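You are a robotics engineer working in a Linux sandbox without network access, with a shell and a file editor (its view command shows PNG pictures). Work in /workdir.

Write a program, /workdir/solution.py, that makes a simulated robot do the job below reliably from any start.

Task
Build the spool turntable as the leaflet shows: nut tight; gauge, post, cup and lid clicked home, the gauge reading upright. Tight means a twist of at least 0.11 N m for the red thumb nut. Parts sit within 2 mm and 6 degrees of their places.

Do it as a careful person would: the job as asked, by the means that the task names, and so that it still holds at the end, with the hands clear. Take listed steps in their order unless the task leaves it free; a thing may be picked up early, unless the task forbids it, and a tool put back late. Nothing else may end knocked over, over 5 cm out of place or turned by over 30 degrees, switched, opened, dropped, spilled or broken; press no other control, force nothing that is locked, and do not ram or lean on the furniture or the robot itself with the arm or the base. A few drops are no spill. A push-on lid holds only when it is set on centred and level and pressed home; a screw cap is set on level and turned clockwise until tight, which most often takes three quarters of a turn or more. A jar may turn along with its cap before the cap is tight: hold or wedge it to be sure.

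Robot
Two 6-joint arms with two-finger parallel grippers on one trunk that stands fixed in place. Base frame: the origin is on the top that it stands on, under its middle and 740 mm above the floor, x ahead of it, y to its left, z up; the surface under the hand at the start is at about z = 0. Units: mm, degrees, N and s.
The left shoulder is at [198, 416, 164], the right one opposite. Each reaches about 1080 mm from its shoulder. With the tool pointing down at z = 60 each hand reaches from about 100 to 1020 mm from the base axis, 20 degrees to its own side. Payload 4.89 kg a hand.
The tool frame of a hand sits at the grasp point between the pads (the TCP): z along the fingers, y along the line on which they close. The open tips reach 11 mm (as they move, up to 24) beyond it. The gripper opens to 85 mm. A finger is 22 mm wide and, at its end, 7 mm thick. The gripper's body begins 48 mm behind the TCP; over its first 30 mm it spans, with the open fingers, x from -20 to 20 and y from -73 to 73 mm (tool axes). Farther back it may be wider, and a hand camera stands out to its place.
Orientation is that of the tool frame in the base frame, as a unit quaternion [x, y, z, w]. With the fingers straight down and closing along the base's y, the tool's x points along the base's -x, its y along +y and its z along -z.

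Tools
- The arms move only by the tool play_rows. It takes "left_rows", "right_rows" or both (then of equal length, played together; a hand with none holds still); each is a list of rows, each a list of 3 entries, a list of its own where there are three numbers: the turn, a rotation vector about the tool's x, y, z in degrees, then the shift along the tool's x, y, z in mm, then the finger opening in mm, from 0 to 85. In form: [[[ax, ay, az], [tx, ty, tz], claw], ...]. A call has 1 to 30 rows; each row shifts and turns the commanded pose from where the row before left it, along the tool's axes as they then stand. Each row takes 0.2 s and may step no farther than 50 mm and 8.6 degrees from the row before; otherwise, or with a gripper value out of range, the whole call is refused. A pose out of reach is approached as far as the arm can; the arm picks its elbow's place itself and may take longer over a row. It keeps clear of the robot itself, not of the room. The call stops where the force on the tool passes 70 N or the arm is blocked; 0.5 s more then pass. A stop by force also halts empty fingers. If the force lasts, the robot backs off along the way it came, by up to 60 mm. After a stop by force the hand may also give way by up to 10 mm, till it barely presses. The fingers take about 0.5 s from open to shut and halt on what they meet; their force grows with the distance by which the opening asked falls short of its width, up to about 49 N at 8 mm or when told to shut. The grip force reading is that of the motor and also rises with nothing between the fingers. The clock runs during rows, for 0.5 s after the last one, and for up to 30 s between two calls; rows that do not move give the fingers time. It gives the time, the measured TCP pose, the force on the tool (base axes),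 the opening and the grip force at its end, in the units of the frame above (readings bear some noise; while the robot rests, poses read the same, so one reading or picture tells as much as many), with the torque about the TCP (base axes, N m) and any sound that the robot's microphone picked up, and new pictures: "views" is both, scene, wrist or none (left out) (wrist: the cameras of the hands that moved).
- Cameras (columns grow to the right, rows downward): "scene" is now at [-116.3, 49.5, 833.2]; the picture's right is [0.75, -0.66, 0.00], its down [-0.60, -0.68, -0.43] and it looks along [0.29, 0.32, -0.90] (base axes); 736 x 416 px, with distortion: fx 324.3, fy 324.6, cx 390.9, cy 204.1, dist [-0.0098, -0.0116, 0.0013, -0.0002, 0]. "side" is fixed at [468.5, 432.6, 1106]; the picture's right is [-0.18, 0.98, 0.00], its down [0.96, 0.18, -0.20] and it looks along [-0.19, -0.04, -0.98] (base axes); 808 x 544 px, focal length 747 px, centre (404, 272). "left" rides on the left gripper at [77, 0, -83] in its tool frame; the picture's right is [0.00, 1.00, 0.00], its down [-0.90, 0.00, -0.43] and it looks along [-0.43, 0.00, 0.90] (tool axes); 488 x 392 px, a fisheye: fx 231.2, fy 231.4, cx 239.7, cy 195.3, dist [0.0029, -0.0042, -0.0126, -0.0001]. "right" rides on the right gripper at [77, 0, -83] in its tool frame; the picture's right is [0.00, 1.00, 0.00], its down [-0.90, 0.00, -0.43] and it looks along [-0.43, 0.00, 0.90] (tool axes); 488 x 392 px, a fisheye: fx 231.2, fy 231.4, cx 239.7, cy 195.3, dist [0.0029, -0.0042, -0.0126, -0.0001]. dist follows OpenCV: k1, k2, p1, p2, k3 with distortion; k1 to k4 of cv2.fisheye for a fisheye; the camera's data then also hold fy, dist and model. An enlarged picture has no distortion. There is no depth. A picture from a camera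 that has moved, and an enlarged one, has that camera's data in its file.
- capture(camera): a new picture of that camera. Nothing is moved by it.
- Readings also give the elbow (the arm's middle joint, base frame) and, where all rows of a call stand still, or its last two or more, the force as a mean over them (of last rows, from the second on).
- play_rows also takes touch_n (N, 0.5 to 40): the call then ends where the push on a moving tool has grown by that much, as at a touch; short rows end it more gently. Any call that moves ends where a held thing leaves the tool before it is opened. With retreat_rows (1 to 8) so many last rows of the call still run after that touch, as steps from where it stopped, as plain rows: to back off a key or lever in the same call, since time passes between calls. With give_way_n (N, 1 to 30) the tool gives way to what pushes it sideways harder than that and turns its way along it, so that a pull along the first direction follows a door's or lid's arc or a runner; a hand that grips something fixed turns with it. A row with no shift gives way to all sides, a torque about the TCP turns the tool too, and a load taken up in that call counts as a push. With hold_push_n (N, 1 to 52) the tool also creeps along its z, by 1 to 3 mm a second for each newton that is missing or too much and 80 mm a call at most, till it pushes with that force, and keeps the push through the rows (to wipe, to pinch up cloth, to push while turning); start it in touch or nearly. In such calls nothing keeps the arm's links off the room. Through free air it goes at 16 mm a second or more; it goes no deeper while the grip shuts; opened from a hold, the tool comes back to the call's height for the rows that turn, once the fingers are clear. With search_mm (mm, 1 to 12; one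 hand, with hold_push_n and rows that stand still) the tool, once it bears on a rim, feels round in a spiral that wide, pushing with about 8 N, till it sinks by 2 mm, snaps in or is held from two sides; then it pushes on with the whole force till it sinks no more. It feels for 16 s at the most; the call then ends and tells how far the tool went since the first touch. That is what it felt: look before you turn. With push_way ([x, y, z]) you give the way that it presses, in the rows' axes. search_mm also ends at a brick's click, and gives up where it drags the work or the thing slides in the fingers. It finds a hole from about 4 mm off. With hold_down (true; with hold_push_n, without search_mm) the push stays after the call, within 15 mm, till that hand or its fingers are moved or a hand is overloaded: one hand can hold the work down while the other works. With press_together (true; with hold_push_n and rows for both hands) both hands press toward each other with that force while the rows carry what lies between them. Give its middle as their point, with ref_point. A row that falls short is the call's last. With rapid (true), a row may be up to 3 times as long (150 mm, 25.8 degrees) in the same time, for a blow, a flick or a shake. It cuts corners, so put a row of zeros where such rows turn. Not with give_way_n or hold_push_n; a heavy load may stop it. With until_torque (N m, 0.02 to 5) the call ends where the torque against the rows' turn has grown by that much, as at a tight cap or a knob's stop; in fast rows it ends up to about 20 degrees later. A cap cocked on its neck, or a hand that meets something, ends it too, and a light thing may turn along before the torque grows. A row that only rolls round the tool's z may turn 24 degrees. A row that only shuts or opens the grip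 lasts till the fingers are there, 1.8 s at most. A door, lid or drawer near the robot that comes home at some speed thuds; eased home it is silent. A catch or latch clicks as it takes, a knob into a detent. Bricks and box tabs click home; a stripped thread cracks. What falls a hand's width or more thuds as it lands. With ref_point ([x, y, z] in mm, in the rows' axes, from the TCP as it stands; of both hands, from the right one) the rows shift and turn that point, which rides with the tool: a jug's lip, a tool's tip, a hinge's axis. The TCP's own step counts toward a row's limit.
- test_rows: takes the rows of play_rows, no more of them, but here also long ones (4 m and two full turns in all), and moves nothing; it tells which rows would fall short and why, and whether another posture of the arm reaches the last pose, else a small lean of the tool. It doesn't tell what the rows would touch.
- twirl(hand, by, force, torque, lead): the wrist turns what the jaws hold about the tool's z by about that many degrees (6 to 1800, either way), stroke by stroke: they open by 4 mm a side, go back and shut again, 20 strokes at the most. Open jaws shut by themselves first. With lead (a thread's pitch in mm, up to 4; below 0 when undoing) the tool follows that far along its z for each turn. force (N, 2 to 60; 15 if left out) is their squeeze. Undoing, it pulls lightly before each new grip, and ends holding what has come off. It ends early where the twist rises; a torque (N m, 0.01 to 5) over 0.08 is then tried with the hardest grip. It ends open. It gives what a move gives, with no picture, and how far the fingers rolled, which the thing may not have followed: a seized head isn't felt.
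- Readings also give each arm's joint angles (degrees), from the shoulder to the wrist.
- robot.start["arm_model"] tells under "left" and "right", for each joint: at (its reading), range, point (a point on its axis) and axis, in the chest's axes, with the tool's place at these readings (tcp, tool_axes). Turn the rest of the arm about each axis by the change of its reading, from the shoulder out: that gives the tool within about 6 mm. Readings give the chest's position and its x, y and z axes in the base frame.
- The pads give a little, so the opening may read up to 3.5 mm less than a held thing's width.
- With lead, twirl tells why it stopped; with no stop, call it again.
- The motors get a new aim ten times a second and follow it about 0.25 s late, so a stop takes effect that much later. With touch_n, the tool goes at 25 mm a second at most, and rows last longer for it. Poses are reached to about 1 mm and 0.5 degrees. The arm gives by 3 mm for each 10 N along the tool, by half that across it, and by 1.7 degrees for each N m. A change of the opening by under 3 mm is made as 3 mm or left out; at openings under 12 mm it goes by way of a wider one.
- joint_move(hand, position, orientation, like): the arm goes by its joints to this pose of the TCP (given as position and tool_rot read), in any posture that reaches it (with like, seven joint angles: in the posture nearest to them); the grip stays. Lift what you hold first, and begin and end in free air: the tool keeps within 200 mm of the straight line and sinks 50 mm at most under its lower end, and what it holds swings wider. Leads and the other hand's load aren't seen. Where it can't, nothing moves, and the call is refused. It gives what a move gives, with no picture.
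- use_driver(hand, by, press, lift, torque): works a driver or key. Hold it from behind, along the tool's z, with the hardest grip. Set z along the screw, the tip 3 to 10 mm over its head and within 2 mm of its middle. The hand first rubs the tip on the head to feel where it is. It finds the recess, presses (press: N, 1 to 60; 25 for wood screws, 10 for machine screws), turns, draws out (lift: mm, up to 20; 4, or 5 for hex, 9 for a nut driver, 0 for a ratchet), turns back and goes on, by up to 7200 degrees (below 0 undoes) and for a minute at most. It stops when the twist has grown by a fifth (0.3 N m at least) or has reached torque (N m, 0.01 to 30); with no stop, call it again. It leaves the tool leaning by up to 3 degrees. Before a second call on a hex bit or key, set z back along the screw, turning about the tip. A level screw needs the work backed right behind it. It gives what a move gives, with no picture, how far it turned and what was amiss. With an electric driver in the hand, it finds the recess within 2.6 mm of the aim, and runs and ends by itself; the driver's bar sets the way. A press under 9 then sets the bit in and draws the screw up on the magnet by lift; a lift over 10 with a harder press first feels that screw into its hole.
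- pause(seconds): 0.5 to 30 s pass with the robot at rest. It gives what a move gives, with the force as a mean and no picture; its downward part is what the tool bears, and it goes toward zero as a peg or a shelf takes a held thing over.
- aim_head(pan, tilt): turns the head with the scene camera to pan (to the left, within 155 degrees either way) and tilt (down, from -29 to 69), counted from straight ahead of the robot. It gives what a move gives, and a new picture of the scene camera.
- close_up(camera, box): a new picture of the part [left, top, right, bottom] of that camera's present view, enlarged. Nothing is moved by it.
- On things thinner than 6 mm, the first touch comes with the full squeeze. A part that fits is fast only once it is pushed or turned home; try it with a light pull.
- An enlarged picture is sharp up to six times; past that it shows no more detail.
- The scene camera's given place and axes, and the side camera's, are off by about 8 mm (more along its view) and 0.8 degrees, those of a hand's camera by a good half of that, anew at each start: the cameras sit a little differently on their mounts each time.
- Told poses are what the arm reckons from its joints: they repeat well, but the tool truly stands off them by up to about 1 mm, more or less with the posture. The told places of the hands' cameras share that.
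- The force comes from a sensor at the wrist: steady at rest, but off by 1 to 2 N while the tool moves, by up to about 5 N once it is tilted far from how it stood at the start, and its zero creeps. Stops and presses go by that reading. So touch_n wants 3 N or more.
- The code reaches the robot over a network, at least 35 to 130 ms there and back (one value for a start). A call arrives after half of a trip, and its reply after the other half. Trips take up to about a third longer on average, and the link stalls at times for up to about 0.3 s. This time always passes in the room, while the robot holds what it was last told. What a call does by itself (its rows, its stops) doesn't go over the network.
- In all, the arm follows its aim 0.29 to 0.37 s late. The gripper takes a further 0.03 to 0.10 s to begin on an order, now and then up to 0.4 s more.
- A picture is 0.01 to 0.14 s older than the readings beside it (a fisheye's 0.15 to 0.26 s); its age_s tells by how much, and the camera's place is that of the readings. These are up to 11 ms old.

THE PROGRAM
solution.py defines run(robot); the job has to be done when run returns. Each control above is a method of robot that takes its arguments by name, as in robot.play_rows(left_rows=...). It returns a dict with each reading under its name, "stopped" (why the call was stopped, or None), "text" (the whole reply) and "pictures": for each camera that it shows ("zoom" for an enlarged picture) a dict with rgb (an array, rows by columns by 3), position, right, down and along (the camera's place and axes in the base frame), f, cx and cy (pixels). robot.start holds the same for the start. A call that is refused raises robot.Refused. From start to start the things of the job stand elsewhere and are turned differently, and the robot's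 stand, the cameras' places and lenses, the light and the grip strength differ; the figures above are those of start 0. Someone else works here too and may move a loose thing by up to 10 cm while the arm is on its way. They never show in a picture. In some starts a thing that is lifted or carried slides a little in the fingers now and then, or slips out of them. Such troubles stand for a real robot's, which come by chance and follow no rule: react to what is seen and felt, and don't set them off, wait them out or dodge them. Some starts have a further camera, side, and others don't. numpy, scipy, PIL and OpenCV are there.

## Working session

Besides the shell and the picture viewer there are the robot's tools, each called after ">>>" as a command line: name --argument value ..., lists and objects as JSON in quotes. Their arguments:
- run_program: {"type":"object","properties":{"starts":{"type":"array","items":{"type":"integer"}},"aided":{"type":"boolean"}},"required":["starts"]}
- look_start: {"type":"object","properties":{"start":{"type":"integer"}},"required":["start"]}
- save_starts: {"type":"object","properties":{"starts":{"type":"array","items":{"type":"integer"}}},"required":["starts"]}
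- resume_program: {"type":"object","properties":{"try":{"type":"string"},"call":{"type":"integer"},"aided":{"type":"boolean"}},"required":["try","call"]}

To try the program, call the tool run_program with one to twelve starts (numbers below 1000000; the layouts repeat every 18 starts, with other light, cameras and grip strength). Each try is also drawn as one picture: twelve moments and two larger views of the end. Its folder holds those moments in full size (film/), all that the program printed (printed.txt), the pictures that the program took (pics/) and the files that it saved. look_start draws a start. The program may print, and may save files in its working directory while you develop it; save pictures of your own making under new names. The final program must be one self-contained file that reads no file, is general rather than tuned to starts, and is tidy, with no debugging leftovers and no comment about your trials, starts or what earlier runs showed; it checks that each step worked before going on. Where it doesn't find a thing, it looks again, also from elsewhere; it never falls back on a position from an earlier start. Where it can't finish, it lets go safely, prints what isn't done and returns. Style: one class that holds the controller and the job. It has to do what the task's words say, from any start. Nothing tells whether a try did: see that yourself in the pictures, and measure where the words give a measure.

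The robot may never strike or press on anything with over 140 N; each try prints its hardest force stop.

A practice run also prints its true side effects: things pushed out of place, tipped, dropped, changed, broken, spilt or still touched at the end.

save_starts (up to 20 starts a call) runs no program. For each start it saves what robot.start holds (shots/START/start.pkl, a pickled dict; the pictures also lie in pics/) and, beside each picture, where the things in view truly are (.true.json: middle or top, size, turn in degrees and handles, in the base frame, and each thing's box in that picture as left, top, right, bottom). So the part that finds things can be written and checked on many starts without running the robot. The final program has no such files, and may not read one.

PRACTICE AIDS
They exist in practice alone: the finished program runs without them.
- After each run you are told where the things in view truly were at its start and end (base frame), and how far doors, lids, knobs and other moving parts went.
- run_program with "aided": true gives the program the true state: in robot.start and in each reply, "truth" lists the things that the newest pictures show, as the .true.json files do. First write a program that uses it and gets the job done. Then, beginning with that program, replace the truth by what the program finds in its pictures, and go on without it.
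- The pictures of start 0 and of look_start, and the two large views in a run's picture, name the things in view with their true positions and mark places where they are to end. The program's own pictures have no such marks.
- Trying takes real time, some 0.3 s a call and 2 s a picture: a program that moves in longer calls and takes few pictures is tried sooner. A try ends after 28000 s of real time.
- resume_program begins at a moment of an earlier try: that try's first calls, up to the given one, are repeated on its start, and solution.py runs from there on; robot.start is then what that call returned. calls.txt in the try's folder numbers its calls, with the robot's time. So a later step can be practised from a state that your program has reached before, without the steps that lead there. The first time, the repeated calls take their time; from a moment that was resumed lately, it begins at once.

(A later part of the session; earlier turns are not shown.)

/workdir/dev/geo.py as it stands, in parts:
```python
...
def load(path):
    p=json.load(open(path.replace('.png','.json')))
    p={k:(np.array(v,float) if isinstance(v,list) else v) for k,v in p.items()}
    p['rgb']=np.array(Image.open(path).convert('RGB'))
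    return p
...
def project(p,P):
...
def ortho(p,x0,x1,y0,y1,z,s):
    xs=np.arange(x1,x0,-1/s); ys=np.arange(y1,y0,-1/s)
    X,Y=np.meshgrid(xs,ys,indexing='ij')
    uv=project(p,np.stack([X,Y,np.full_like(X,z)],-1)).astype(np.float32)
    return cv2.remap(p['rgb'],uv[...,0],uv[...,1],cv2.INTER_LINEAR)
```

```bash
cd /workdir; cat dev/geo.py dev/meas.py dev/dims.py dev/mont.py; cat solution.py
```

```text
import numpy as np, json, cv2
from PIL import Image
def load(path):
    p=json.load(open(path.replace('.png','.json')))
    p={k:(np.array(v,float) if isinstance(v,list) else v) for k,v in p.items()}
    p['rgb']=np.array(Image.open(path).convert('RGB'))
    return p
def axes(p): return np.array([p['right'],p['down'],p['along']])
def project(p,P):
    P=np.asarray(P,float); sh=P.shape[:-1]; c=(P.reshape(-1,3)-p['position'])@axes(p).T
    fy=p.get('fy',p['f']); m=p.get('model')
    if m=='fisheye':
        r=np.hypot(c[:,0],c[:,1]); t=np.arctan2(r,c[:,2]); k=p['dist']
        td=t*(1+k[0]*t**2+k[1]*t**4+k[2]*t**6+k[3]*t**8); s=td/np.maximum(r,1e-9)
        x,y=c[:,0]*s,c[:,1]*s
    else:
        x,y=c[:,0]/c[:,2],c[:,1]/c[:,2]
        if m=='radial':
            k1,k2,p1,p2,k3=p['dist']; r2=x*x+y*y; d=1+k1*r2+k2*r2**2+k3*r2**3
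            x,y=x*d+2*p1*x*y+p2*(r2+2*x*x),y*d+p1*(r2+2*y*y)+2*p2*x*y
    return np.stack([p['f']*x+p['cx'],fy*y+p['cy']],-1).reshape(sh+(2,))
def ray(p,uv):
    uv=np.asarray(uv,float).reshape(-1,1,2); fy=p.get('fy',p['f']); K=np.array([[p['f'],0,p['cx']],[0,fy,p['cy']],[0,0,1]])
    m=p.get('model')
    if m=='fisheye': n=cv2.fisheye.undistortPoints(uv,K,np.array(p['dist']))
    elif m=='radial': n=cv2.undistortPoints(uv,K,np.array(p['dist']))
    else: n=cv2.undistortPoints(uv,K,None)
    n=n.reshape(-1,2); d=np.c_[n,np.ones(len(n))]@axes(p)
    return d/np.linalg.norm(d,axis=1,keepdims=True)
def hit(p,uv,z):
    d=ray(p,uv); return p['position']+d*((z-p['position'][2])/d[:,2])[:,None]
def tri(ps,uvs):
    A=np.zeros((3,3));b=np.zeros(3)
    for p,uv in zip(ps,uvs):
        d=ray(p,uv)[0]; M=np.eye(3)-np.outer(d,d); A+=M; b+=M@p['position']
    return np.linalg.solve(A,b)
def ortho(p,x0,x1,y0,y1,z,s):
    xs=np.arange(x1,x0,-1/s); ys=np.arange(y1,y0,-1/s)
    X,Y=np.meshgrid(xs,ys,indexing='ij')
    uv=project(p,np.stack([X,Y,np.full_like(X,z)],-1)).astype(np.float32)
    return cv2.remap(p['rgb'],uv[...,0],uv[...,1],cv2.INTER_LINEAR)
import sys,pickle; sys.path.insert(0,'/workdir/dev')
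from base import *
from mont import mont
from scipy.optimize import least_squares
np.set_printoptions(precision=2,suppress=True,linewidth=200)
NOM=Rot.from_euler('xyz',[-25.52,0,90],degrees=True)
def prep(v):
    p=v['pic']; h=v['h']
    g=cv2.GaussianBlur(p['rgb'].astype(np.float32),(0,0),0.8)
    return dict(img=g,rgb=p['rgb'],f=p['f'],c=np.array([p['cx'],p['cy']]),R=(Rot.from_matrix(axes(p).T)*NOM.inv()).as_matrix(),p=np.array(v['st'][h+'_position']),h=h,name=v['name'],P=v['P'],told=p['position'])
def cam(v,m): return v['R']@(NOM*Rot.from_rotvec(m[3:],degrees=True)).as_matrix(), v['p']+v['R']@(np.array([77,0,-83.])+m[:3])
def proj(v,m,P):
    R,p=cam(v,m); c=(P-p)@R; return c[...,:2]/c[...,2:]*v['f']+v['c']
def circ(r,z,n=72):
    a=np.arange(n)*2*np.pi/n; return np.c_[r*np.cos(a),r*np.sin(a),np.full(n,z)],np.c_[-np.sin(a),np.cos(a),0*a]
def peaks(v,uv,t,rng,near=False):
    n=np.c_[-t[:,1],t[:,0]]; s=np.arange(-rng-1,rng+1.01,.5)
    g=uv[:,None]+n[:,None]*s[None,:,None]
    pr=sum(cv2.remap(v['img'],(g[...,0]+k*t[:,:1]).astype('f4'),(g[...,1]+k*t[:,1:]).astype('f4'),cv2.INTER_CUBIC,borderMode=cv2.BORDER_REPLICATE) for k in(-1.5,0,1.5))/3
    d=np.linalg.norm(pr[:,2:]-pr[:,:-2],axis=2); s=s[1:-1]
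    k=np.clip(d.argmax(1),1,len(s)-2); i=np.arange(len(k)); a,b,c=d[i,k-1],d[i,k],d[i,k+1]
    off=s[k]+.25*(a-c)/np.minimum(a-2*b+c,-1e-6)
    return uv+n*off[:,None],n,(b>=a)&(b>=c)&(b>2.5)
def solve(views,x0,model,ranges):
    """model(x,i)->(mount,points,tangents)"""
    x=np.array(x0,float)
    for rg in ranges:
        obs=[]
        for i,v in enumerate(views):
            m,P,T=model(x,i); uv=proj(v,m,P); t=proj(v,m,P+.1*T)-uv; t/=np.linalg.norm(t,axis=1,keepdims=True)
            sc=v['f']/np.linalg.norm(P.mean(0)-cam(v,m)[1]); obs.append(peaks(v,uv,t,max(1,rg*sc))+(sc,))
        def res(x):
            return [(((proj(v,*model(x,i)[:2])-q)*n).sum(1)/sc)[ok] for i,(v,(q,n,ok,sc)) in enumerate(zip(views,obs))]
        x=least_squares(lambda x:np.concatenate(res(x)),x,loss='cauchy',f_scale=max(.1,rg/6)).x
    return x,[round(float(np.median(abs(r))),3) for r in res(x)]
import sys; sys.path.insert(0,'/workdir/dev')
from meas import *
from scipy.ndimage import maximum_filter
V=[prep(v) for v in pickle.load(open('/workdir/runs/012_start0/views.pkl','rb'))]
def joint(groups,m0):
    vs=[V[i] for idx,_,_ in groups for i in idx]; gi=[k for k,(idx,_,_) in enumerate(groups) for i in idx]
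    x0=list(m0); st=[]
    for idx,cs,xy in groups: st.append(len(x0)); x0+=list(xy)+list(np.ravel(cs))
    def model(x,i):
        s=st[gi[i]]; PT=[circ(x[s+2+2*k],x[s+3+2*k]) for k in range(len(groups[gi[i]][1]))]
        return x[:6],np.vstack([a for a,b in PT])+[x[s],x[s+1],0],np.vstack([b for a,b in PT])
    x,r=solve(vs,x0,model,[2,1.5,1,.6,.5]); print(x,r); return x[:6]
M={'left':joint([([0,1,2,3],[(50,6)],[221.2,766.8]),([4,5,6],[(49.6,4),(5.2,15)],[270.3,618]),([7,8,9,10],[(12.5,40)],[458,822])],[1.4,-.5,-2.1,-.14,.3,.14]),
 'right':joint([([45,46,47,48],[(54.7,4.8),(5.2,19)],[191.4,222.4]),([19,20,21,22],[(49.8,44.3)],[483.6,94.7])],[2.6,-3.3,-9,0,.1,.3])}
def locate(idx,cs,xy,rg=(3,2,1.5,1,.6)):
    vs=[V[i] for i in idx]; m=M[vs[0]['h']]
    def model(x,i):
        PT=[circ(*c) if len(x)==2 else circ(x[2+2*k],x[3+2*k]) for k,c in enumerate(cs)]
        return m,np.vstack([a for a,b in PT])+[x[0],x[1],0],np.vstack([b for a,b in PT])
    x,r=solve(vs[:1],xy,model,rg[:3]); x,r=solve(vs,np.r_[x,np.ravel(cs)],model,rg[1:]); print(vs[0]['name'],x,r); return x[:2]
def unroll(i,xy,R,H,s):
    v=V[i]; m=M[v['h']]; c=cam(v,m)[1]; d=np.r_[xy-c[:2],0]; d/=np.linalg.norm(d); u=np.array([d[1],-d[0],0])
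    rr,zz=np.meshgrid(np.arange(-R,R,1/s),np.arange(H+8,-8,-1/s)); P=np.r_[xy,0]+rr[...,None]*u+zz[...,None]*[0,0,1]
    uv=proj(v,m,P).astype('f4'); im=cv2.remap(v['rgb'],uv[...,0],uv[...,1],cv2.INTER_CUBIC)
    im=np.clip(im*(200/np.percentile(im,99)),0,255).astype('u1')
    for z in range(0,int(H+8),2):
        y=int((H+8-z)*s); cv2.line(im,(0,y),(14 if z%10==0 else 7,y),(255,255,0))
        if z%10==0: cv2.putText(im,str(z),(15,y+4),0,.35,(255,255,0))
    return im
def vote(idx,xy,R,H,top=14):
    rr,zz=np.meshgrid(np.arange(1,R+2,.1),np.arange(-1,H+2,.1)); out=[]
    for i in idx:
        v=V[i]; m=M[v['h']]; g=np.sqrt(v['img']); gx=cv2.Sobel(g,-1,1,0); gy=cv2.Sobel(g,-1,0,1); S=0
        for a in np.arange(48)*np.pi/24:
            P=np.stack([xy[0]+rr*np.cos(a),xy[1]+rr*np.sin(a),zz],-1); uv=proj(v,m,P); t=proj(v,m,P+[-.1*np.sin(a),.1*np.cos(a),0])-uv; t/=np.linalg.norm(t,axis=-1,keepdims=True); uv=uv.astype('f4')
            X=cv2.remap(gx,uv[...,0],uv[...,1],1); Y=cv2.remap(gy,uv[...,0],uv[...,1],1)
            e=np.linalg.norm(-X*t[...,1:]+Y*t[...,:1],axis=-1); o=np.linalg.norm(X*t[...,:1]+Y*t[...,1:],axis=-1); e=np.maximum(e-3*o,0); S=S+e/(e+1.5)/48
        out.append(S)
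    S=np.mean(out,0); k=np.argwhere((S==maximum_filter(S,7))); k=sorted(k,key=lambda k:-S[tuple(k)])[:top]
    print('   ',' '.join(f'({rr[tuple(j)]:.1f},{zz[tuple(j)]:.1f}):{S[tuple(j)]:.2f}' for j in k))
if __name__=='__main__':
  ims=[]
  for idx,cs,xy,R,H in [([0,1,2,3],[(50,6)],[221.2,766.8],50,15),([4,5,6],[(49.6,4)],[270.3,618],50,15),([7,8,9,10],[(12.7,40)],[458,822],14,40),([13,14,15],[(5,50)],[315.4,443.7],6,62),
    ([19,20,21,22],[(50,44)],[483.6,94.7],50,44),([23,24],[(10.7,18)],[382,150],12,18),([25,26,27,28],[(7.8,37)],[379,221],9,47),([29,30,31,32],[(14.7,21)],[329,186],16,24),
    ([33,34,35,36],[(10.3,13)],[280,80],12,14),([37,38,39,40],[(14.7,13)],[220,121],17,15),([41,42,43,44],[(20.5,16)],[215,31],23,18),([45,46,47,48],[(54.7,4.8)],[191.4,222.4],55,20)]:
    xy=locate(idx,cs,xy,(5,2,1.5,1,.6)); vote(idx,xy,R,H,10); ims.append(unroll(idx[-1],xy,max(R+4,H/2+8),H,480/2/max(R+4,H/2+8)))
  mont(ims,4,size=480,rot=False)
import numpy as np, cv2
from PIL import Image
def mont(ims,cols,path='/tmp/a.png',size=488,labels=None,rot=True):
    rows=(len(ims)+cols-1)//cols; W=np.zeros((rows*size,cols*size,3),np.uint8)
    for j,im in enumerate(ims):
        if rot: im=im[::-1,::-1]
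        s=size/max(im.shape[:2]); im=cv2.resize(np.ascontiguousarray(im),None,fx=s,fy=s,interpolation=cv2.INTER_AREA if s<1 else cv2.INTER_CUBIC)[:size,:size].copy()
        if labels: cv2.putText(im,str(labels[j]),(4,14),cv2.FONT_HERSHEY_SIMPLEX,.45,(255,255,0),1)
        W[(j//cols)*size:(j//cols)*size+im.shape[0],(j%cols)*size:(j%cols)*size+im.shape[1]]=im
    Image.fromarray(W).save(path)
import numpy as np, cv2
from scipy.spatial.transform import Rotation as Rot
from PIL import Image
def axes(p): return np.array([p['right'],p['down'],p['along']])
def project(p,P):
    P=np.asarray(P,float); sh=P.shape[:-1]; c=(P.reshape(-1,3)-p['position'])@axes(p).T
    fy=p.get('fy',p['f']); m=p.get('model')
    if m=='fisheye':
        r=np.hypot(c[:,0],c[:,1]); t=np.arctan2(r,c[:,2]); k=p['dist']
        td=t*(1+k[0]*t**2+k[1]*t**4+k[2]*t**6+k[3]*t**8); s=td/np.maximum(r,1e-9)
        x,y=c[:,0]*s,c[:,1]*s
    else:
        x,y=c[:,0]/c[:,2],c[:,1]/c[:,2]
    return np.stack([p['f']*x+p['cx'],fy*y+p['cy']],-1).reshape(sh+(2,))
def down(yaw=0,pitch=0):
    return Rot.from_euler('z',yaw,degrees=True)*Rot.from_euler('y',-pitch,degrees=True)*Rot.from_quat([0,1,0,0])
class B:
    def __init__(s,robot):
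        s.r=robot; s.st=robot.start; s.claw={h:min(85,s.st[h+'_width']) for h in('left','right')}
    def call(s,name,**k):
        s.st=getattr(s.r,name)(**k); return s.st
    def pose(s,h): return np.array(s.st[h+'_position'],float),Rot.from_quat(s.st[h+'_tool_rot'])
    def rows(s,h,p1,R1,step=40,claw=None):
        p0,R0=s.pose(h); p1=np.array(p1,float); R1=R0 if R1 is None else R1
        rv=(R0.inv()*R1).as_rotvec(degrees=True)
        n=int(max(1,np.ceil(np.linalg.norm(p1-p0)/step),np.ceil(np.linalg.norm(rv)/8)))
        if claw is not None: s.claw[h]=claw
        out=[]
        for i in range(n):
            Ri=R0*Rot.from_rotvec(rv*i/n,degrees=True)
            out.append([(rv/n).tolist(),Ri.inv().apply((p1-p0)/n).tolist(),float(s.claw[h])])
        return out
    def go(s,h,p,R=None,step=40,claw=None,**k):
        rows=s.rows(h,p,R,step,claw)
        for i in range(0,len(rows),30):
            r=s.call('play_rows',**{h+'_rows':rows[i:i+30]},**k)
            if r['stopped']: break
        if r["stopped"] or np.linalg.norm(np.array(r[h+"_position"])-p)>3: print("go",h,np.round(p,1),'->',r[h+'_position'],r[h+'_joint angles'],r[h+'_ft_force'],r['stopped'])
        return r
    def zoom(s,cam,P,half,pic=None):
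        if pic is None: pic=s.r.capture(camera=cam)['pictures'][cam]
        u,v=project(pic,P)
        return s.r.close_up(camera=cam,box=[int(max(0,u-half)),int(max(0,v-half)),int(min(488,u+half)),int(min(392,v+half))])
SIDE={'left':1.,'right':-1.}
def fk(h,q):
    m=SIDE[h]; q1,q2,_,q4,q5,q6,q7=np.radians(q); th=-m*q1
    e=np.array([np.cos(th),np.sin(th),0]); n=m*np.array([np.sin(th),-np.cos(th),0]); z=np.array([0,0,1.])
    o=np.array([60,420*m,164.]); sh=o+138*n
    el=o+425*(np.sin(q2)*e+np.cos(q2)*z)
    w1=el+392*(np.sin(q2+q4)*e+np.cos(q2+q4)*z)
    ph=q5-q2-q4; u=np.cos(ph)*e+np.sin(ph)*z; v=-np.sin(ph)*e+np.cos(ph)*z
    W=w1+134*n+100*u
    d=-np.sin(q6)*v+np.cos(q6)*n
    x0=-u; x=Rot.from_rotvec(-m*d*q7).apply(x0)
    R=np.array([x,np.cross(d,x),d]).T
    return W+242*d,R,dict(el=el,w1=w1,W=W,n=n,e=e,u=u)
def ik(h,p,R):
    m=SIDE[h]; M=R.as_matrix(); d=M[:,2]; o=np.array([60,420*m,164.]); W=np.array(p,float)-242*d-o
    r=np.hypot(W[0],W[1]); out=[]; z=np.array([0,0,1.])
    if r<134.5: return out
    for back in (0,1):
        a=np.arcsin(134/r); th=np.arctan2(W[1],W[0])+m*(np.pi-a if back else a)
        e=np.array([np.cos(th),np.sin(th),0]); n=m*np.array([np.sin(th),-np.cos(th),0])
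        for flip in (1,-1):
            q6=flip*np.arccos(np.clip(d@n,-1,1)); v=-(d-np.cos(q6)*n)/np.sin(q6)
            ph=np.arctan2(-v@e,v@z); u=np.cos(ph)*e+np.sin(ph)*z
            w=W-100*u; s,hh=w@e,w[2]; c=(s*s+hh*hh-425**2-392**2)/(2*425*392)
            if abs(c)>1: continue
            q4=np.arccos(c); q2=np.arctan2(s,hh)-np.arctan2(392*np.sin(q4),425+392*c)
            q7=-m*np.arctan2(np.cross(-u,M[:,0])@d,-u@M[:,0])
            q=np.degrees([-m*th,q2,0,q4,ph+q2+q4,q6,q7]); q[0]=(q[0]+180)%360-180;q[1]=(q[1]+180)%360-180; q[4]=(q[4]+76)%360-76
            if abs(q[0])<170 and -95<q[1]<112 and 2<q[3]<164 and -66<q[4]<273 and abs(q[6])<175: out.append((back,flip,q))
    return out
import pickle
NOM=Rot.from_euler('xyz',[-25.52,0,90],degrees=True)
def run(robot):
    b=B(robot); h='right'; rng=np.random.default_rng(0); out=[]
    pc,_=b.pose(h); Rc=Rot.from_matrix(axes(robot.start['pictures'][h]).T)*NOM.inv()
    def go(p,R,n,tag):
        nonlocal pc,Rc
        rv=(Rc.inv()*R).as_rotvec(degrees=True); rows=[]
        for i in range(n):
            Ri=Rc*Rot.from_rotvec(rv*i/n,degrees=True); rows.append([(rv/n).tolist(),Ri.inv().apply((p-pc)/n).tolist(),40])
        r=b.call('play_rows',right_rows=rows); p1=r['right_position']; r=b.call('pause',seconds=.5)
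        pc,Rc=p,R; out.append((tag,p,R.as_quat(),p1,r['right_position'],r['right_tool_rot']))
    o=np.array([330,200,130.])
    go(o,down(60),10,'init')
    for k in range(8):
        p=o+rng.uniform(-30,30,3); R=down(60+rng.uniform(-10,10))
        go(p,R,4,'far'); go(p-[0,0,20],R,2,'down20'); go(p-[0,0,25],R,5,'down5slow'); go(p-[0,0,30],R,1,'down5')
        go(p-[0,0,30]+[.7,0,0],R,1,'x.7'); go(p-[0,0,30]+[1.4,0,0],R,1,'x.7');go(p-[0,0,30]+[2.1,0,0],R,1,'x.7'); go(p-[0,0,30]+[10,0,0],R,1,'x8'); go(p-[0,0,30],R,1,'back')
    pickle.dump(out,open('moves.pkl','wb'))
```

View /workdir/start0/pics/000_side.png

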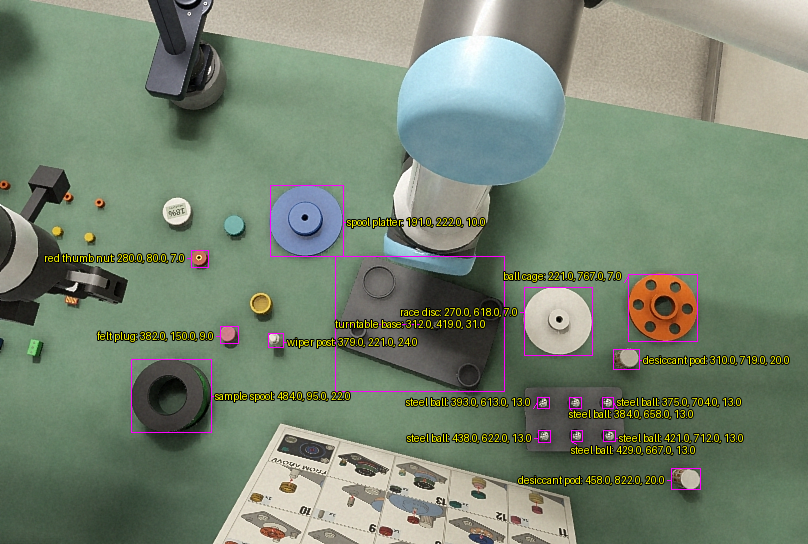

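View /workdir/start0/pics/000_scene.png

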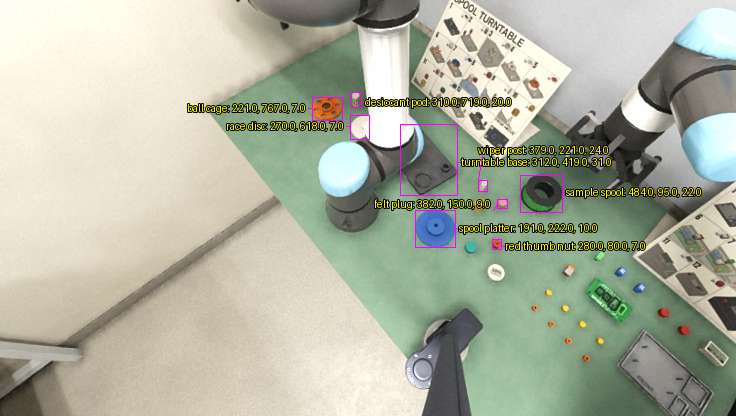

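```bash
cd /workdir; ls shots/0 shots/0/pics; python3 -c "
import json
d=json.load(open('shots/0/pics/000_side.true.json'))
print(type(d))
for t in (d if isinstance(d,list) else d.get('things',d)): print(t)
" | cut -c1-300 | head -50
```

```text
shots/0:
pics
start.pkl

shots/0/pics:
000_left.json
000_left.png
000_left.true.json
000_right.json
000_right.png
000_right.true.json
000_scene.json
000_scene.png
000_scene.true.json
000_side.json
000_side.png
000_side.true.json
<class 'dict'>
{'name': 'turntable base', 'centre': [312.0, 419.0, 31.0], 'size': [220.0, 140.0, 62.0], 'yaw': -98.0, 'tilt': 0, 'foot_top_z': [0.0, 62.0], 'box': [335, 256, 504, 391]}
{'name': 'race disc', 'centre': [270.0, 618.0, 7.0], 'size': [100.0, 100.0, 14.0], 'yaw': -88.0, 'tilt': 0, 'foot_top_z': [0.0, 14.0], 'box': [524, 287, 592, 355]}
{'name': 'ball cage', 'centre': [221.0, 767.0, 7.0], 'size': [100.0, 100.0, 14.0], 'yaw': -84.0, 'tilt': 0, 'foot_top_z': [0.0, 15.0], 'box': [628, 274, 697, 341]}
{'name': 'spool platter', 'centre': [191.0, 222.0, 10.0], 'size': [110.0, 110.0, 19.0], 'yaw': -85.0, 'tilt': 0, 'foot_top_z': [0.0, 19.0], 'box': [270, 185, 343, 256]}
{'name': 'sample spool', 'centre': [484.0, 95.0, 22.0], 'size': [100.0, 100.0, 44.0], 'yaw': -75.0, 'tilt': 0, 'foot_top_z': [0.0, 44.0], 'box': [131, 359, 211, 432]}
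{'name': 'steel ball', 'centre': [375.0, 704.0, 13.0], 'size': [16.0, 16.0, 16.0], 'yaw': -79.0, 'tilt': 0, 'foot_top_z': [5.0, 21.0], 'box': [602, 397, 613, 408]}
{'name': 'steel ball', 'centre': [384.0, 658.0, 13.0], 'size': [16.0, 16.0, 16.0], 'yaw': -79.0, 'tilt': 0, 'foot_top_z': [5.0, 21.0], 'box': [569, 397, 581, 408]}
{'name': 'steel ball', 'centre': [393.0, 613.0, 13.0], 'size': [16.0, 16.0, 16.0], 'yaw': -79.0, 'tilt': 0, 'foot_top_z': [5.0, 21.0], 'box': [537, 397, 549, 408]}
{'name': 'steel ball', 'centre': [421.0, 712.0, 13.0], 'size': [16.0, 16.0, 16.0], 'yaw': -79.0, 'tilt': 0, 'foot_top_z': [5.0, 21.0], 'box': [603, 430, 615, 441]}
{'name': 'steel ball', 'centre': [429.0, 667.0, 13.0], 'size': [16.0, 16.0, 16.0], 'yaw': -79.0, 'tilt': 0, 'foot_top_z': [5.0, 21.0], 'box': [571, 430, 582, 441]}
{'name': 'steel ball', 'centre': [438.0, 622.0, 13.0], 'size': [16.0, 16.0, 16.0], 'yaw': -79.0, 'tilt': 0, 'foot_top_z': [5.0, 21.0], 'box': [538, 430, 550, 442]}
{'name': 'felt plug', 'centre': [382.0, 150.0, 9.0], 'size': [22.0, 22.0, 18.0], 'yaw': -109.0, 'tilt': 0, 'foot_top_z': [0.0, 18.0], 'box': [220, 326, 238, 343]}
{'name': 'desiccant pod', 'centre': [310.0, 719.0, 20.0], 'size': [26.0, 26.0, 40.0], 'yaw': -82.0, 'tilt': 0, 'foot_top_z': [0.0, 40.0], 'box': [613, 349, 639, 369]}
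{'name': 'desiccant pod', 'centre': [458.0, 822.0, 20.0], 'size': [26.0, 26.0, 40.0], 'yaw': -83.0, 'tilt': 0, 'foot_top_z': [0.0, 40.0], 'box': [671, 468, 700, 489]}
{'name': 'red thumb nut', 'centre': [280.0, 80.0, 7.0], 'size': [22.0, 22.0, 13.0], 'yaw': -100.0, 'tilt': 0, 'foot_top_z': [0.0, 13.0], 'box': [191, 250, 208, 267]}
{'name': 'wiper post', 'centre': [379.0, 221.0, 24.0], 'size': [16.0, 16.0, 47.0], 'yaw': -108.0, 'tilt': 0, 'foot_top_z': [0.0, 47.0], 'box': [268, 333, 283, 347]}
```

```bash
cd /workdir; cat > dev/lay.py <<'E'
import json,glob,numpy as np
def truth(s):
    out={}
    for f in glob.glob(f'/workdir/shots/{s}/pics/*.true.json'):
        d=json.load(open(f)); L=d if isinstance(d,list) else d.get('things',d)
        for t in L:
            out[(t['name'],tuple(t['centre']))]=t
    return list(out.values())
def table(l):
    T={}
    for s in (l,l+18):
        for t in truth(s): T[(t['name'],tuple(t['centre']))]=t
    return list(T.values())
if __name__=='__main__':
  for l in range(18):
    T=table(l); s=f'{l:2d} '
    for n in ['turntable base','race disc','ball cage','desiccant pod','spool platter','sample spool','red thumb nut','wiper post','felt plug']:
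        s+=' '+n.split()[-1][:4]+':'+'/'.join('%d,%d'%tuple(t['centre'][:2])+(',%d'%t['yaw'] if n.endswith('base') else '') for t in T if t['name']==n)
    b=[t['centre'] for t in T if t['name']=='steel ball']; s+=' tray:%d,%d(%d)'%(*np.mean(b,0)[:2],len(b))
    print(s)
E
python3 dev/lay.py
python3 - <<'E'
import sys; sys.path.insert(0,'/workdir/dev')
from geo import *
from mont import mont
ims=[]
for l in range(18):
    p=load(f'/workdir/shots/{l}/pics/000_side.png'); ims.append(ortho(p,-50,700,-60,940,10,.64))
W=np.vstack([np.hstack(ims[i*3:i*3+3]) for i in range(3)]); Image.fromarray(W).save('/tmp/a.png')
W=np.vstack([np.hstack(ims[9+i*3:9+i*3+3]) for i in range(3)]); Image.fromarray(W).save('/tmp/b.png')
E
```

```text
 0  base:312,419,-98 disc:270,618 cage:221,767 pod:310,719/458,822 plat:191,222 spoo:484,95 nut:280,80 post:379,221 plug:382,150 tray:406,662(6)
 1  base:258,436,-102 disc:188,628 cage:173,758 pod:281,774/454,779 plat:143,231 spoo:463,147 nut:73,134 post:305,271 plug:357,237 tray:303,664(6)
 2  base:252,443,-81 disc:100,644 cage:149,802 pod:222,686/262,836 plat:60,285 spoo:420,126 nut:160,149 post:216,247 plug:342,293 tray:308,667(6)
 3  base:298,423,-91 disc:241,625 cage:169,762 pod:276,811/581,754 plat:189,225 spoo:523,111 nut:163,118 post:360,247 plug:476,223 tray:415,650(6)
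 4  base:210,419,-92 disc:72,627 cage:123,778 pod:240,707/411,717 plat:188,217 spoo:403,112 nut:9,235 post:296,268 plug:294,166 tray:323,667(6)
 5  base:306,430,-98 disc:188,629 cage:281,787 pod:333,692/526,749 plat:289,229 spoo:490,94 nut:128,221 post:478,303 plug:470,208 tray:425,649(6)
 6  base:312,441,-80/311,441,-80 disc:294,643 cage:203,775/202,775 pod:333,808/457,825/332,809/456,825 plat:229,238 spoo:499,82 nut:329,258 post:370,263 plug:447,232/446,232 tray:421,672(10)
 7  base:283,423,-92 disc:81,553 cage:131,770 pod:243,779/426,739 plat:98,248 spoo:433,120 nut:108,125 post:257,223 plug:391,313 tray:339,655(6)
 8  base:309,429,-110 disc:255,624 cage:194,764 pod:309,804/397,816 plat:285,223 spoo:467,117 nut:165,238 post:456,323 plug:532,230 tray:399,672(6)
 9  base:272,415,-94 disc:114,621 cage:105,785 pod:302,801/233,825 plat:66,285 spoo:424,142 nut:140,164 post:275,240 plug:250,166 tray:316,646(6)
10  base:303,426,-97 disc:211,620/210,620 cage:213,780/213,781 pod:409,821/506,718/408,822 plat:266,234 spoo:471,110 nut:152,129 post:414,341/413,341 plug:367,271 tray:412,657(9)
11  base:251,424,-96 disc:88,546 cage:170,781 pod:197,664/279,785 plat:90,280 spoo:376,106 nut:159,106 post:296,272 plug:274,207 tray:307,653(6)
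12  base:249,432,-69 disc:156,640 cage:145,778/146,778 pod:258,818/386,763 plat:97,222 spoo:367,108/367,107 nut:86,120 post:234,273/234,272 plug:265,197 tray:294,682(8)
13  base:366,432,-96 disc:245,628 cage:221,777 pod:372,777/546,712 plat:175,286 spoo:531,105 nut:375,191 post:405,230 plug:393,282 tray:404,663(6)
14  base:242,417,-90 disc:85,593 cage:129,770 pod:250,814/220,694 plat:80,228 spoo:363,102 nut:191,81 post:226,243 plug:223,165 tray:315,651(6)
15  base:295,429,-103 disc:218,659/218,660 cage:245,808 pod:390,802/456,817 plat:287,227 spoo:430,108 nut:161,268 post:434,370 plug:424,200 tray:407,654(8)
16  base:243,418,-82 disc:66,595 cage:88,755 pod:288,798/467,688 plat:183,224 spoo:419,111 nut:3,174 post:316,259 plug:302,189 tray:324,653(6)
17  base:311,438,-102 disc:275,630 cage:139,654 pod:273,727/326,839/327,839 plat:291,222/292,222 spoo:520,126 nut:229,131 post:432,365 plug:466,257 tray:400,678(7)
```

View /tmp/a.png

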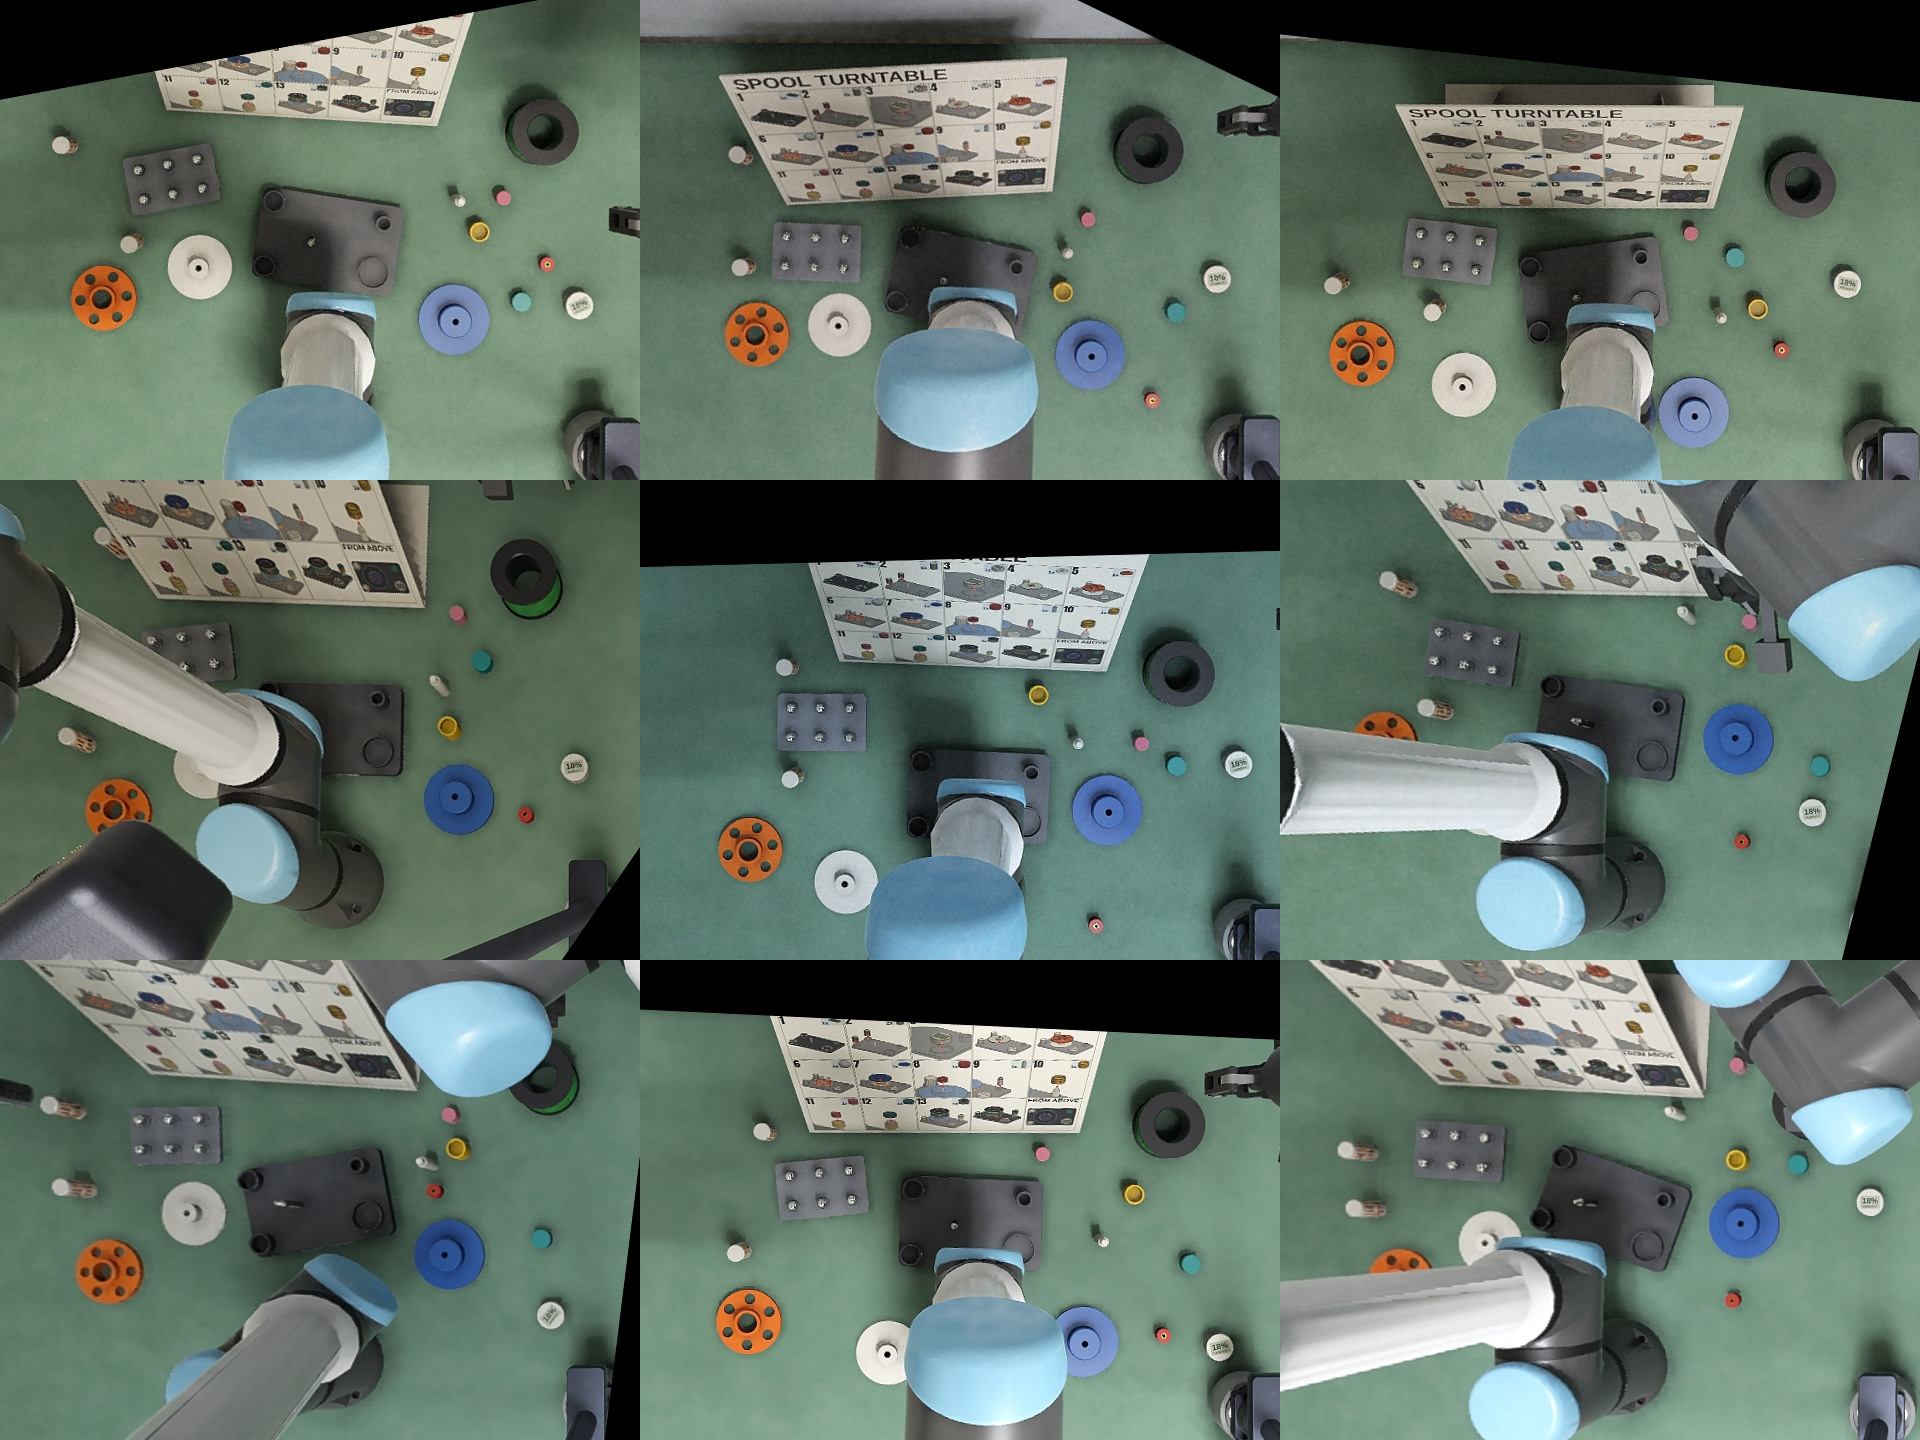

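View /tmp/b.png

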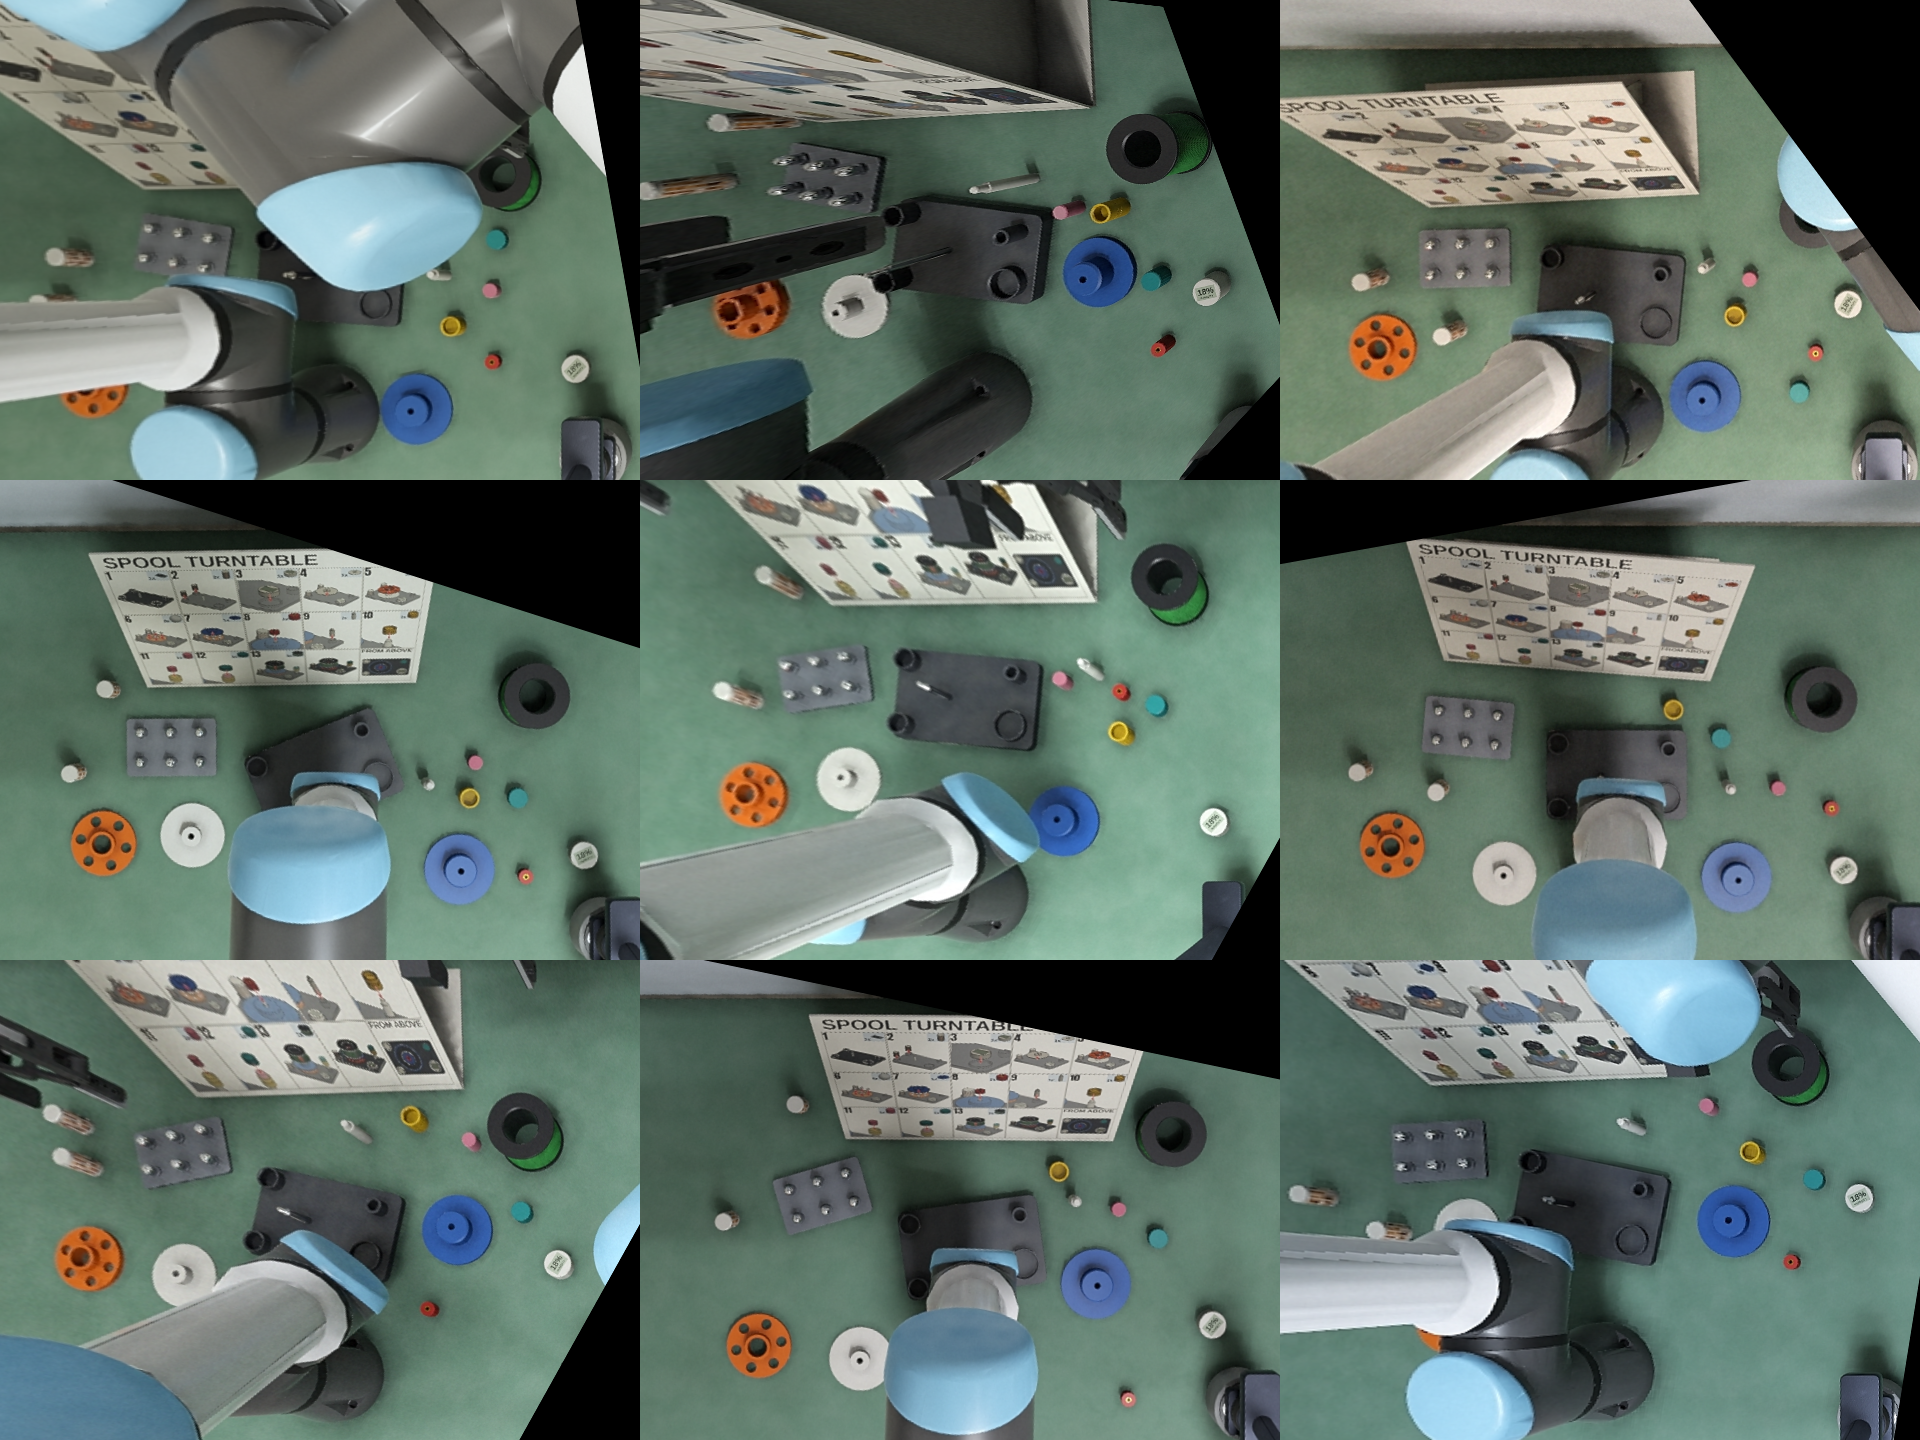

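```bash
cd /workdir; cat > /tmp/c.py <<'E'
import sys; sys.path.insert(0,'/workdir/dev')
from geo import *
from lay import table
np.set_printoptions(precision=2,suppress=True,linewidth=200)
S={}
for s in list(range(36))+[40,58]:
  for cam in ('left','right'):
    p=load(f'shots/{s}/pics/000_{cam}.png'); L=np.log(cv2.GaussianBlur(p['rgb'].astype('f4'),(0,0),1)+8)
    F=np.dstack([L[...,0]-L[...,1],L[...,2]-L[...,1],L[...,1]])
    m=(F[...,0]<-.08)&(F[...,1]<-.0)&(F[...,0]+F[...,1]<-.2)
    mat=np.median(F[m],0); S.setdefault('mat',[]).append(np.r_[mat,m.mean()])
    for t in table(s%18):
        r,z={'race disc':(35,3),'ball cage':(24,6),'spool platter':(40,5),'sample spool':(38,44),'felt plug':(3,18),'desiccant pod':(3,40),'red thumb nut':(7,13),'wiper post':(1,40),'turntable base':(45,12)}.get(t['name'],(None,0))
        if r is None: continue
        a=np.arange(24)*np.pi/12; P=np.c_[t['centre'][0]+r*np.cos(a),t['centre'][1]+r*np.sin(a),0*a+z]
        uv=project(p,P)
        if uv.min()<10 or uv[:,0].max()>478 or uv[:,1].max()>230 or np.linalg.norm(P[0]-p['position'])>520: continue
        S.setdefault(t['name'],[]).append(np.median(F[uv[:,1].astype(int),uv[:,0].astype(int)],0)-mat)
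for k,v in S.items(): print(k,len(v),*np.percentile(v,[2,15,50,85,98],axis=0))
E
python3 /tmp/c.py; python3 -c "
import json
for r in ('006','007'):
    d=json.load(open(f'/workdir/runs/{r}_start0/reach.json')); print(len(d),str(d[:3])[:600] if isinstance(d,list) else str(d)[:600])
"; cat shots/0/pics/000_left.json
```

```text
mat 76 [-0.31 -0.22  4.71  0.28] [-0.27 -0.18  4.78  0.33] [-0.23 -0.14  4.89  0.38] [-0.19 -0.11  4.96  0.44] [-0.17 -0.05  5.07  0.46]
race disc 36 [0.22 0.09 0.4 ] [0.23 0.1  0.44] [0.24 0.11 0.48] [0.26 0.13 0.53] [0.26 0.15 0.55]
ball cage 42 [ 0.71 -0.7  -0.46] [ 0.77 -0.64 -0.38] [ 0.82 -0.42 -0.26] [ 0.92 -0.29 -0.15] [ 0.94 -0.23 -0.12]
desiccant pod 56 [ 0.01 -0.01 -0.2 ] [0.22 0.09 0.28] [0.24 0.1  0.38] [0.26 0.12 0.46] [0.26 0.13 0.54]
spool platter 21 [-0.26  0.58 -0.45] [-0.24  0.63 -0.37] [-0.22  0.65 -0.26] [-0.17  0.68 -0.2 ] [-0.07  0.69 -0.11]
sample spool 38 [ 0.2   0.14 -0.94] [ 0.23  0.15 -0.9 ] [ 0.24  0.16 -0.83] [ 0.24  0.17 -0.67] [ 0.25  0.17 -0.54]
felt plug 45 [ 0.1   0.03 -0.48] [ 0.57  0.22 -0.08] [ 0.65  0.26 -0.04] [ 0.7   0.28 -0.  ] [0.72 0.28 0.15]
red thumb nut 14 [ 0.2  -0.02 -0.74] [ 0.34 -0.01 -0.6 ] [ 0.71  0.01 -0.35] [ 1.02  0.04 -0.1 ] [ 1.1   0.11 -0.03]
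wiper post 46 [ 0.01  0.01 -0.22] [0.15 0.03 0.02] [0.22 0.08 0.16] [0.24 0.1  0.38] [0.25 0.11 0.47]
turntable base 24 [ 0.21  0.13 -1.13] [ 0.22  0.14 -0.91] [ 0.22  0.17 -0.61] [ 0.22  0.18 -0.39] [ 0.23  0.19 -0.33]
288 [[1, 20, -150, -45, "left hand would fall short: row 3 (row 3: the arm would meet the robot's body; short by 317.0 mm and 0.0 degrees; no clear posture reaches the last pose from here)"], [1, 20, -150, -30, "left hand would fall short: row 3 (row 3: the arm would meet the robot's body; short by 291.0 mm and 0.0 degrees; no clear posture reaches the last pose from here)"], [1, 20, -150, -15, "left hand would fall short: row 3 (row 3: the arm would meet the robot's body; short by 238.0 mm and 0.0 degrees; no clear posture reaches the last pose from here)"]]
168 [[60, 280, 0, 'every row is in reach'], [60, 280, 12, 'every row is in reach'], [60, 280, 25, 'every row is in reach']]
{"position": [130.3, 916.9, 336.2], "right": [0.0014, 1.0, 0.0001], "down": [0.9023, -0.0012, 0.4313], "along": [0.4313, -0.0004, -0.9023], "f": 231.2, "cx": 239.7, "cy": 195.3, "fy": 231.4, "dist": [0.0029, -0.0042, -0.0126, -0.0001], "model": "fisheye", "age_s": 0.175}
```

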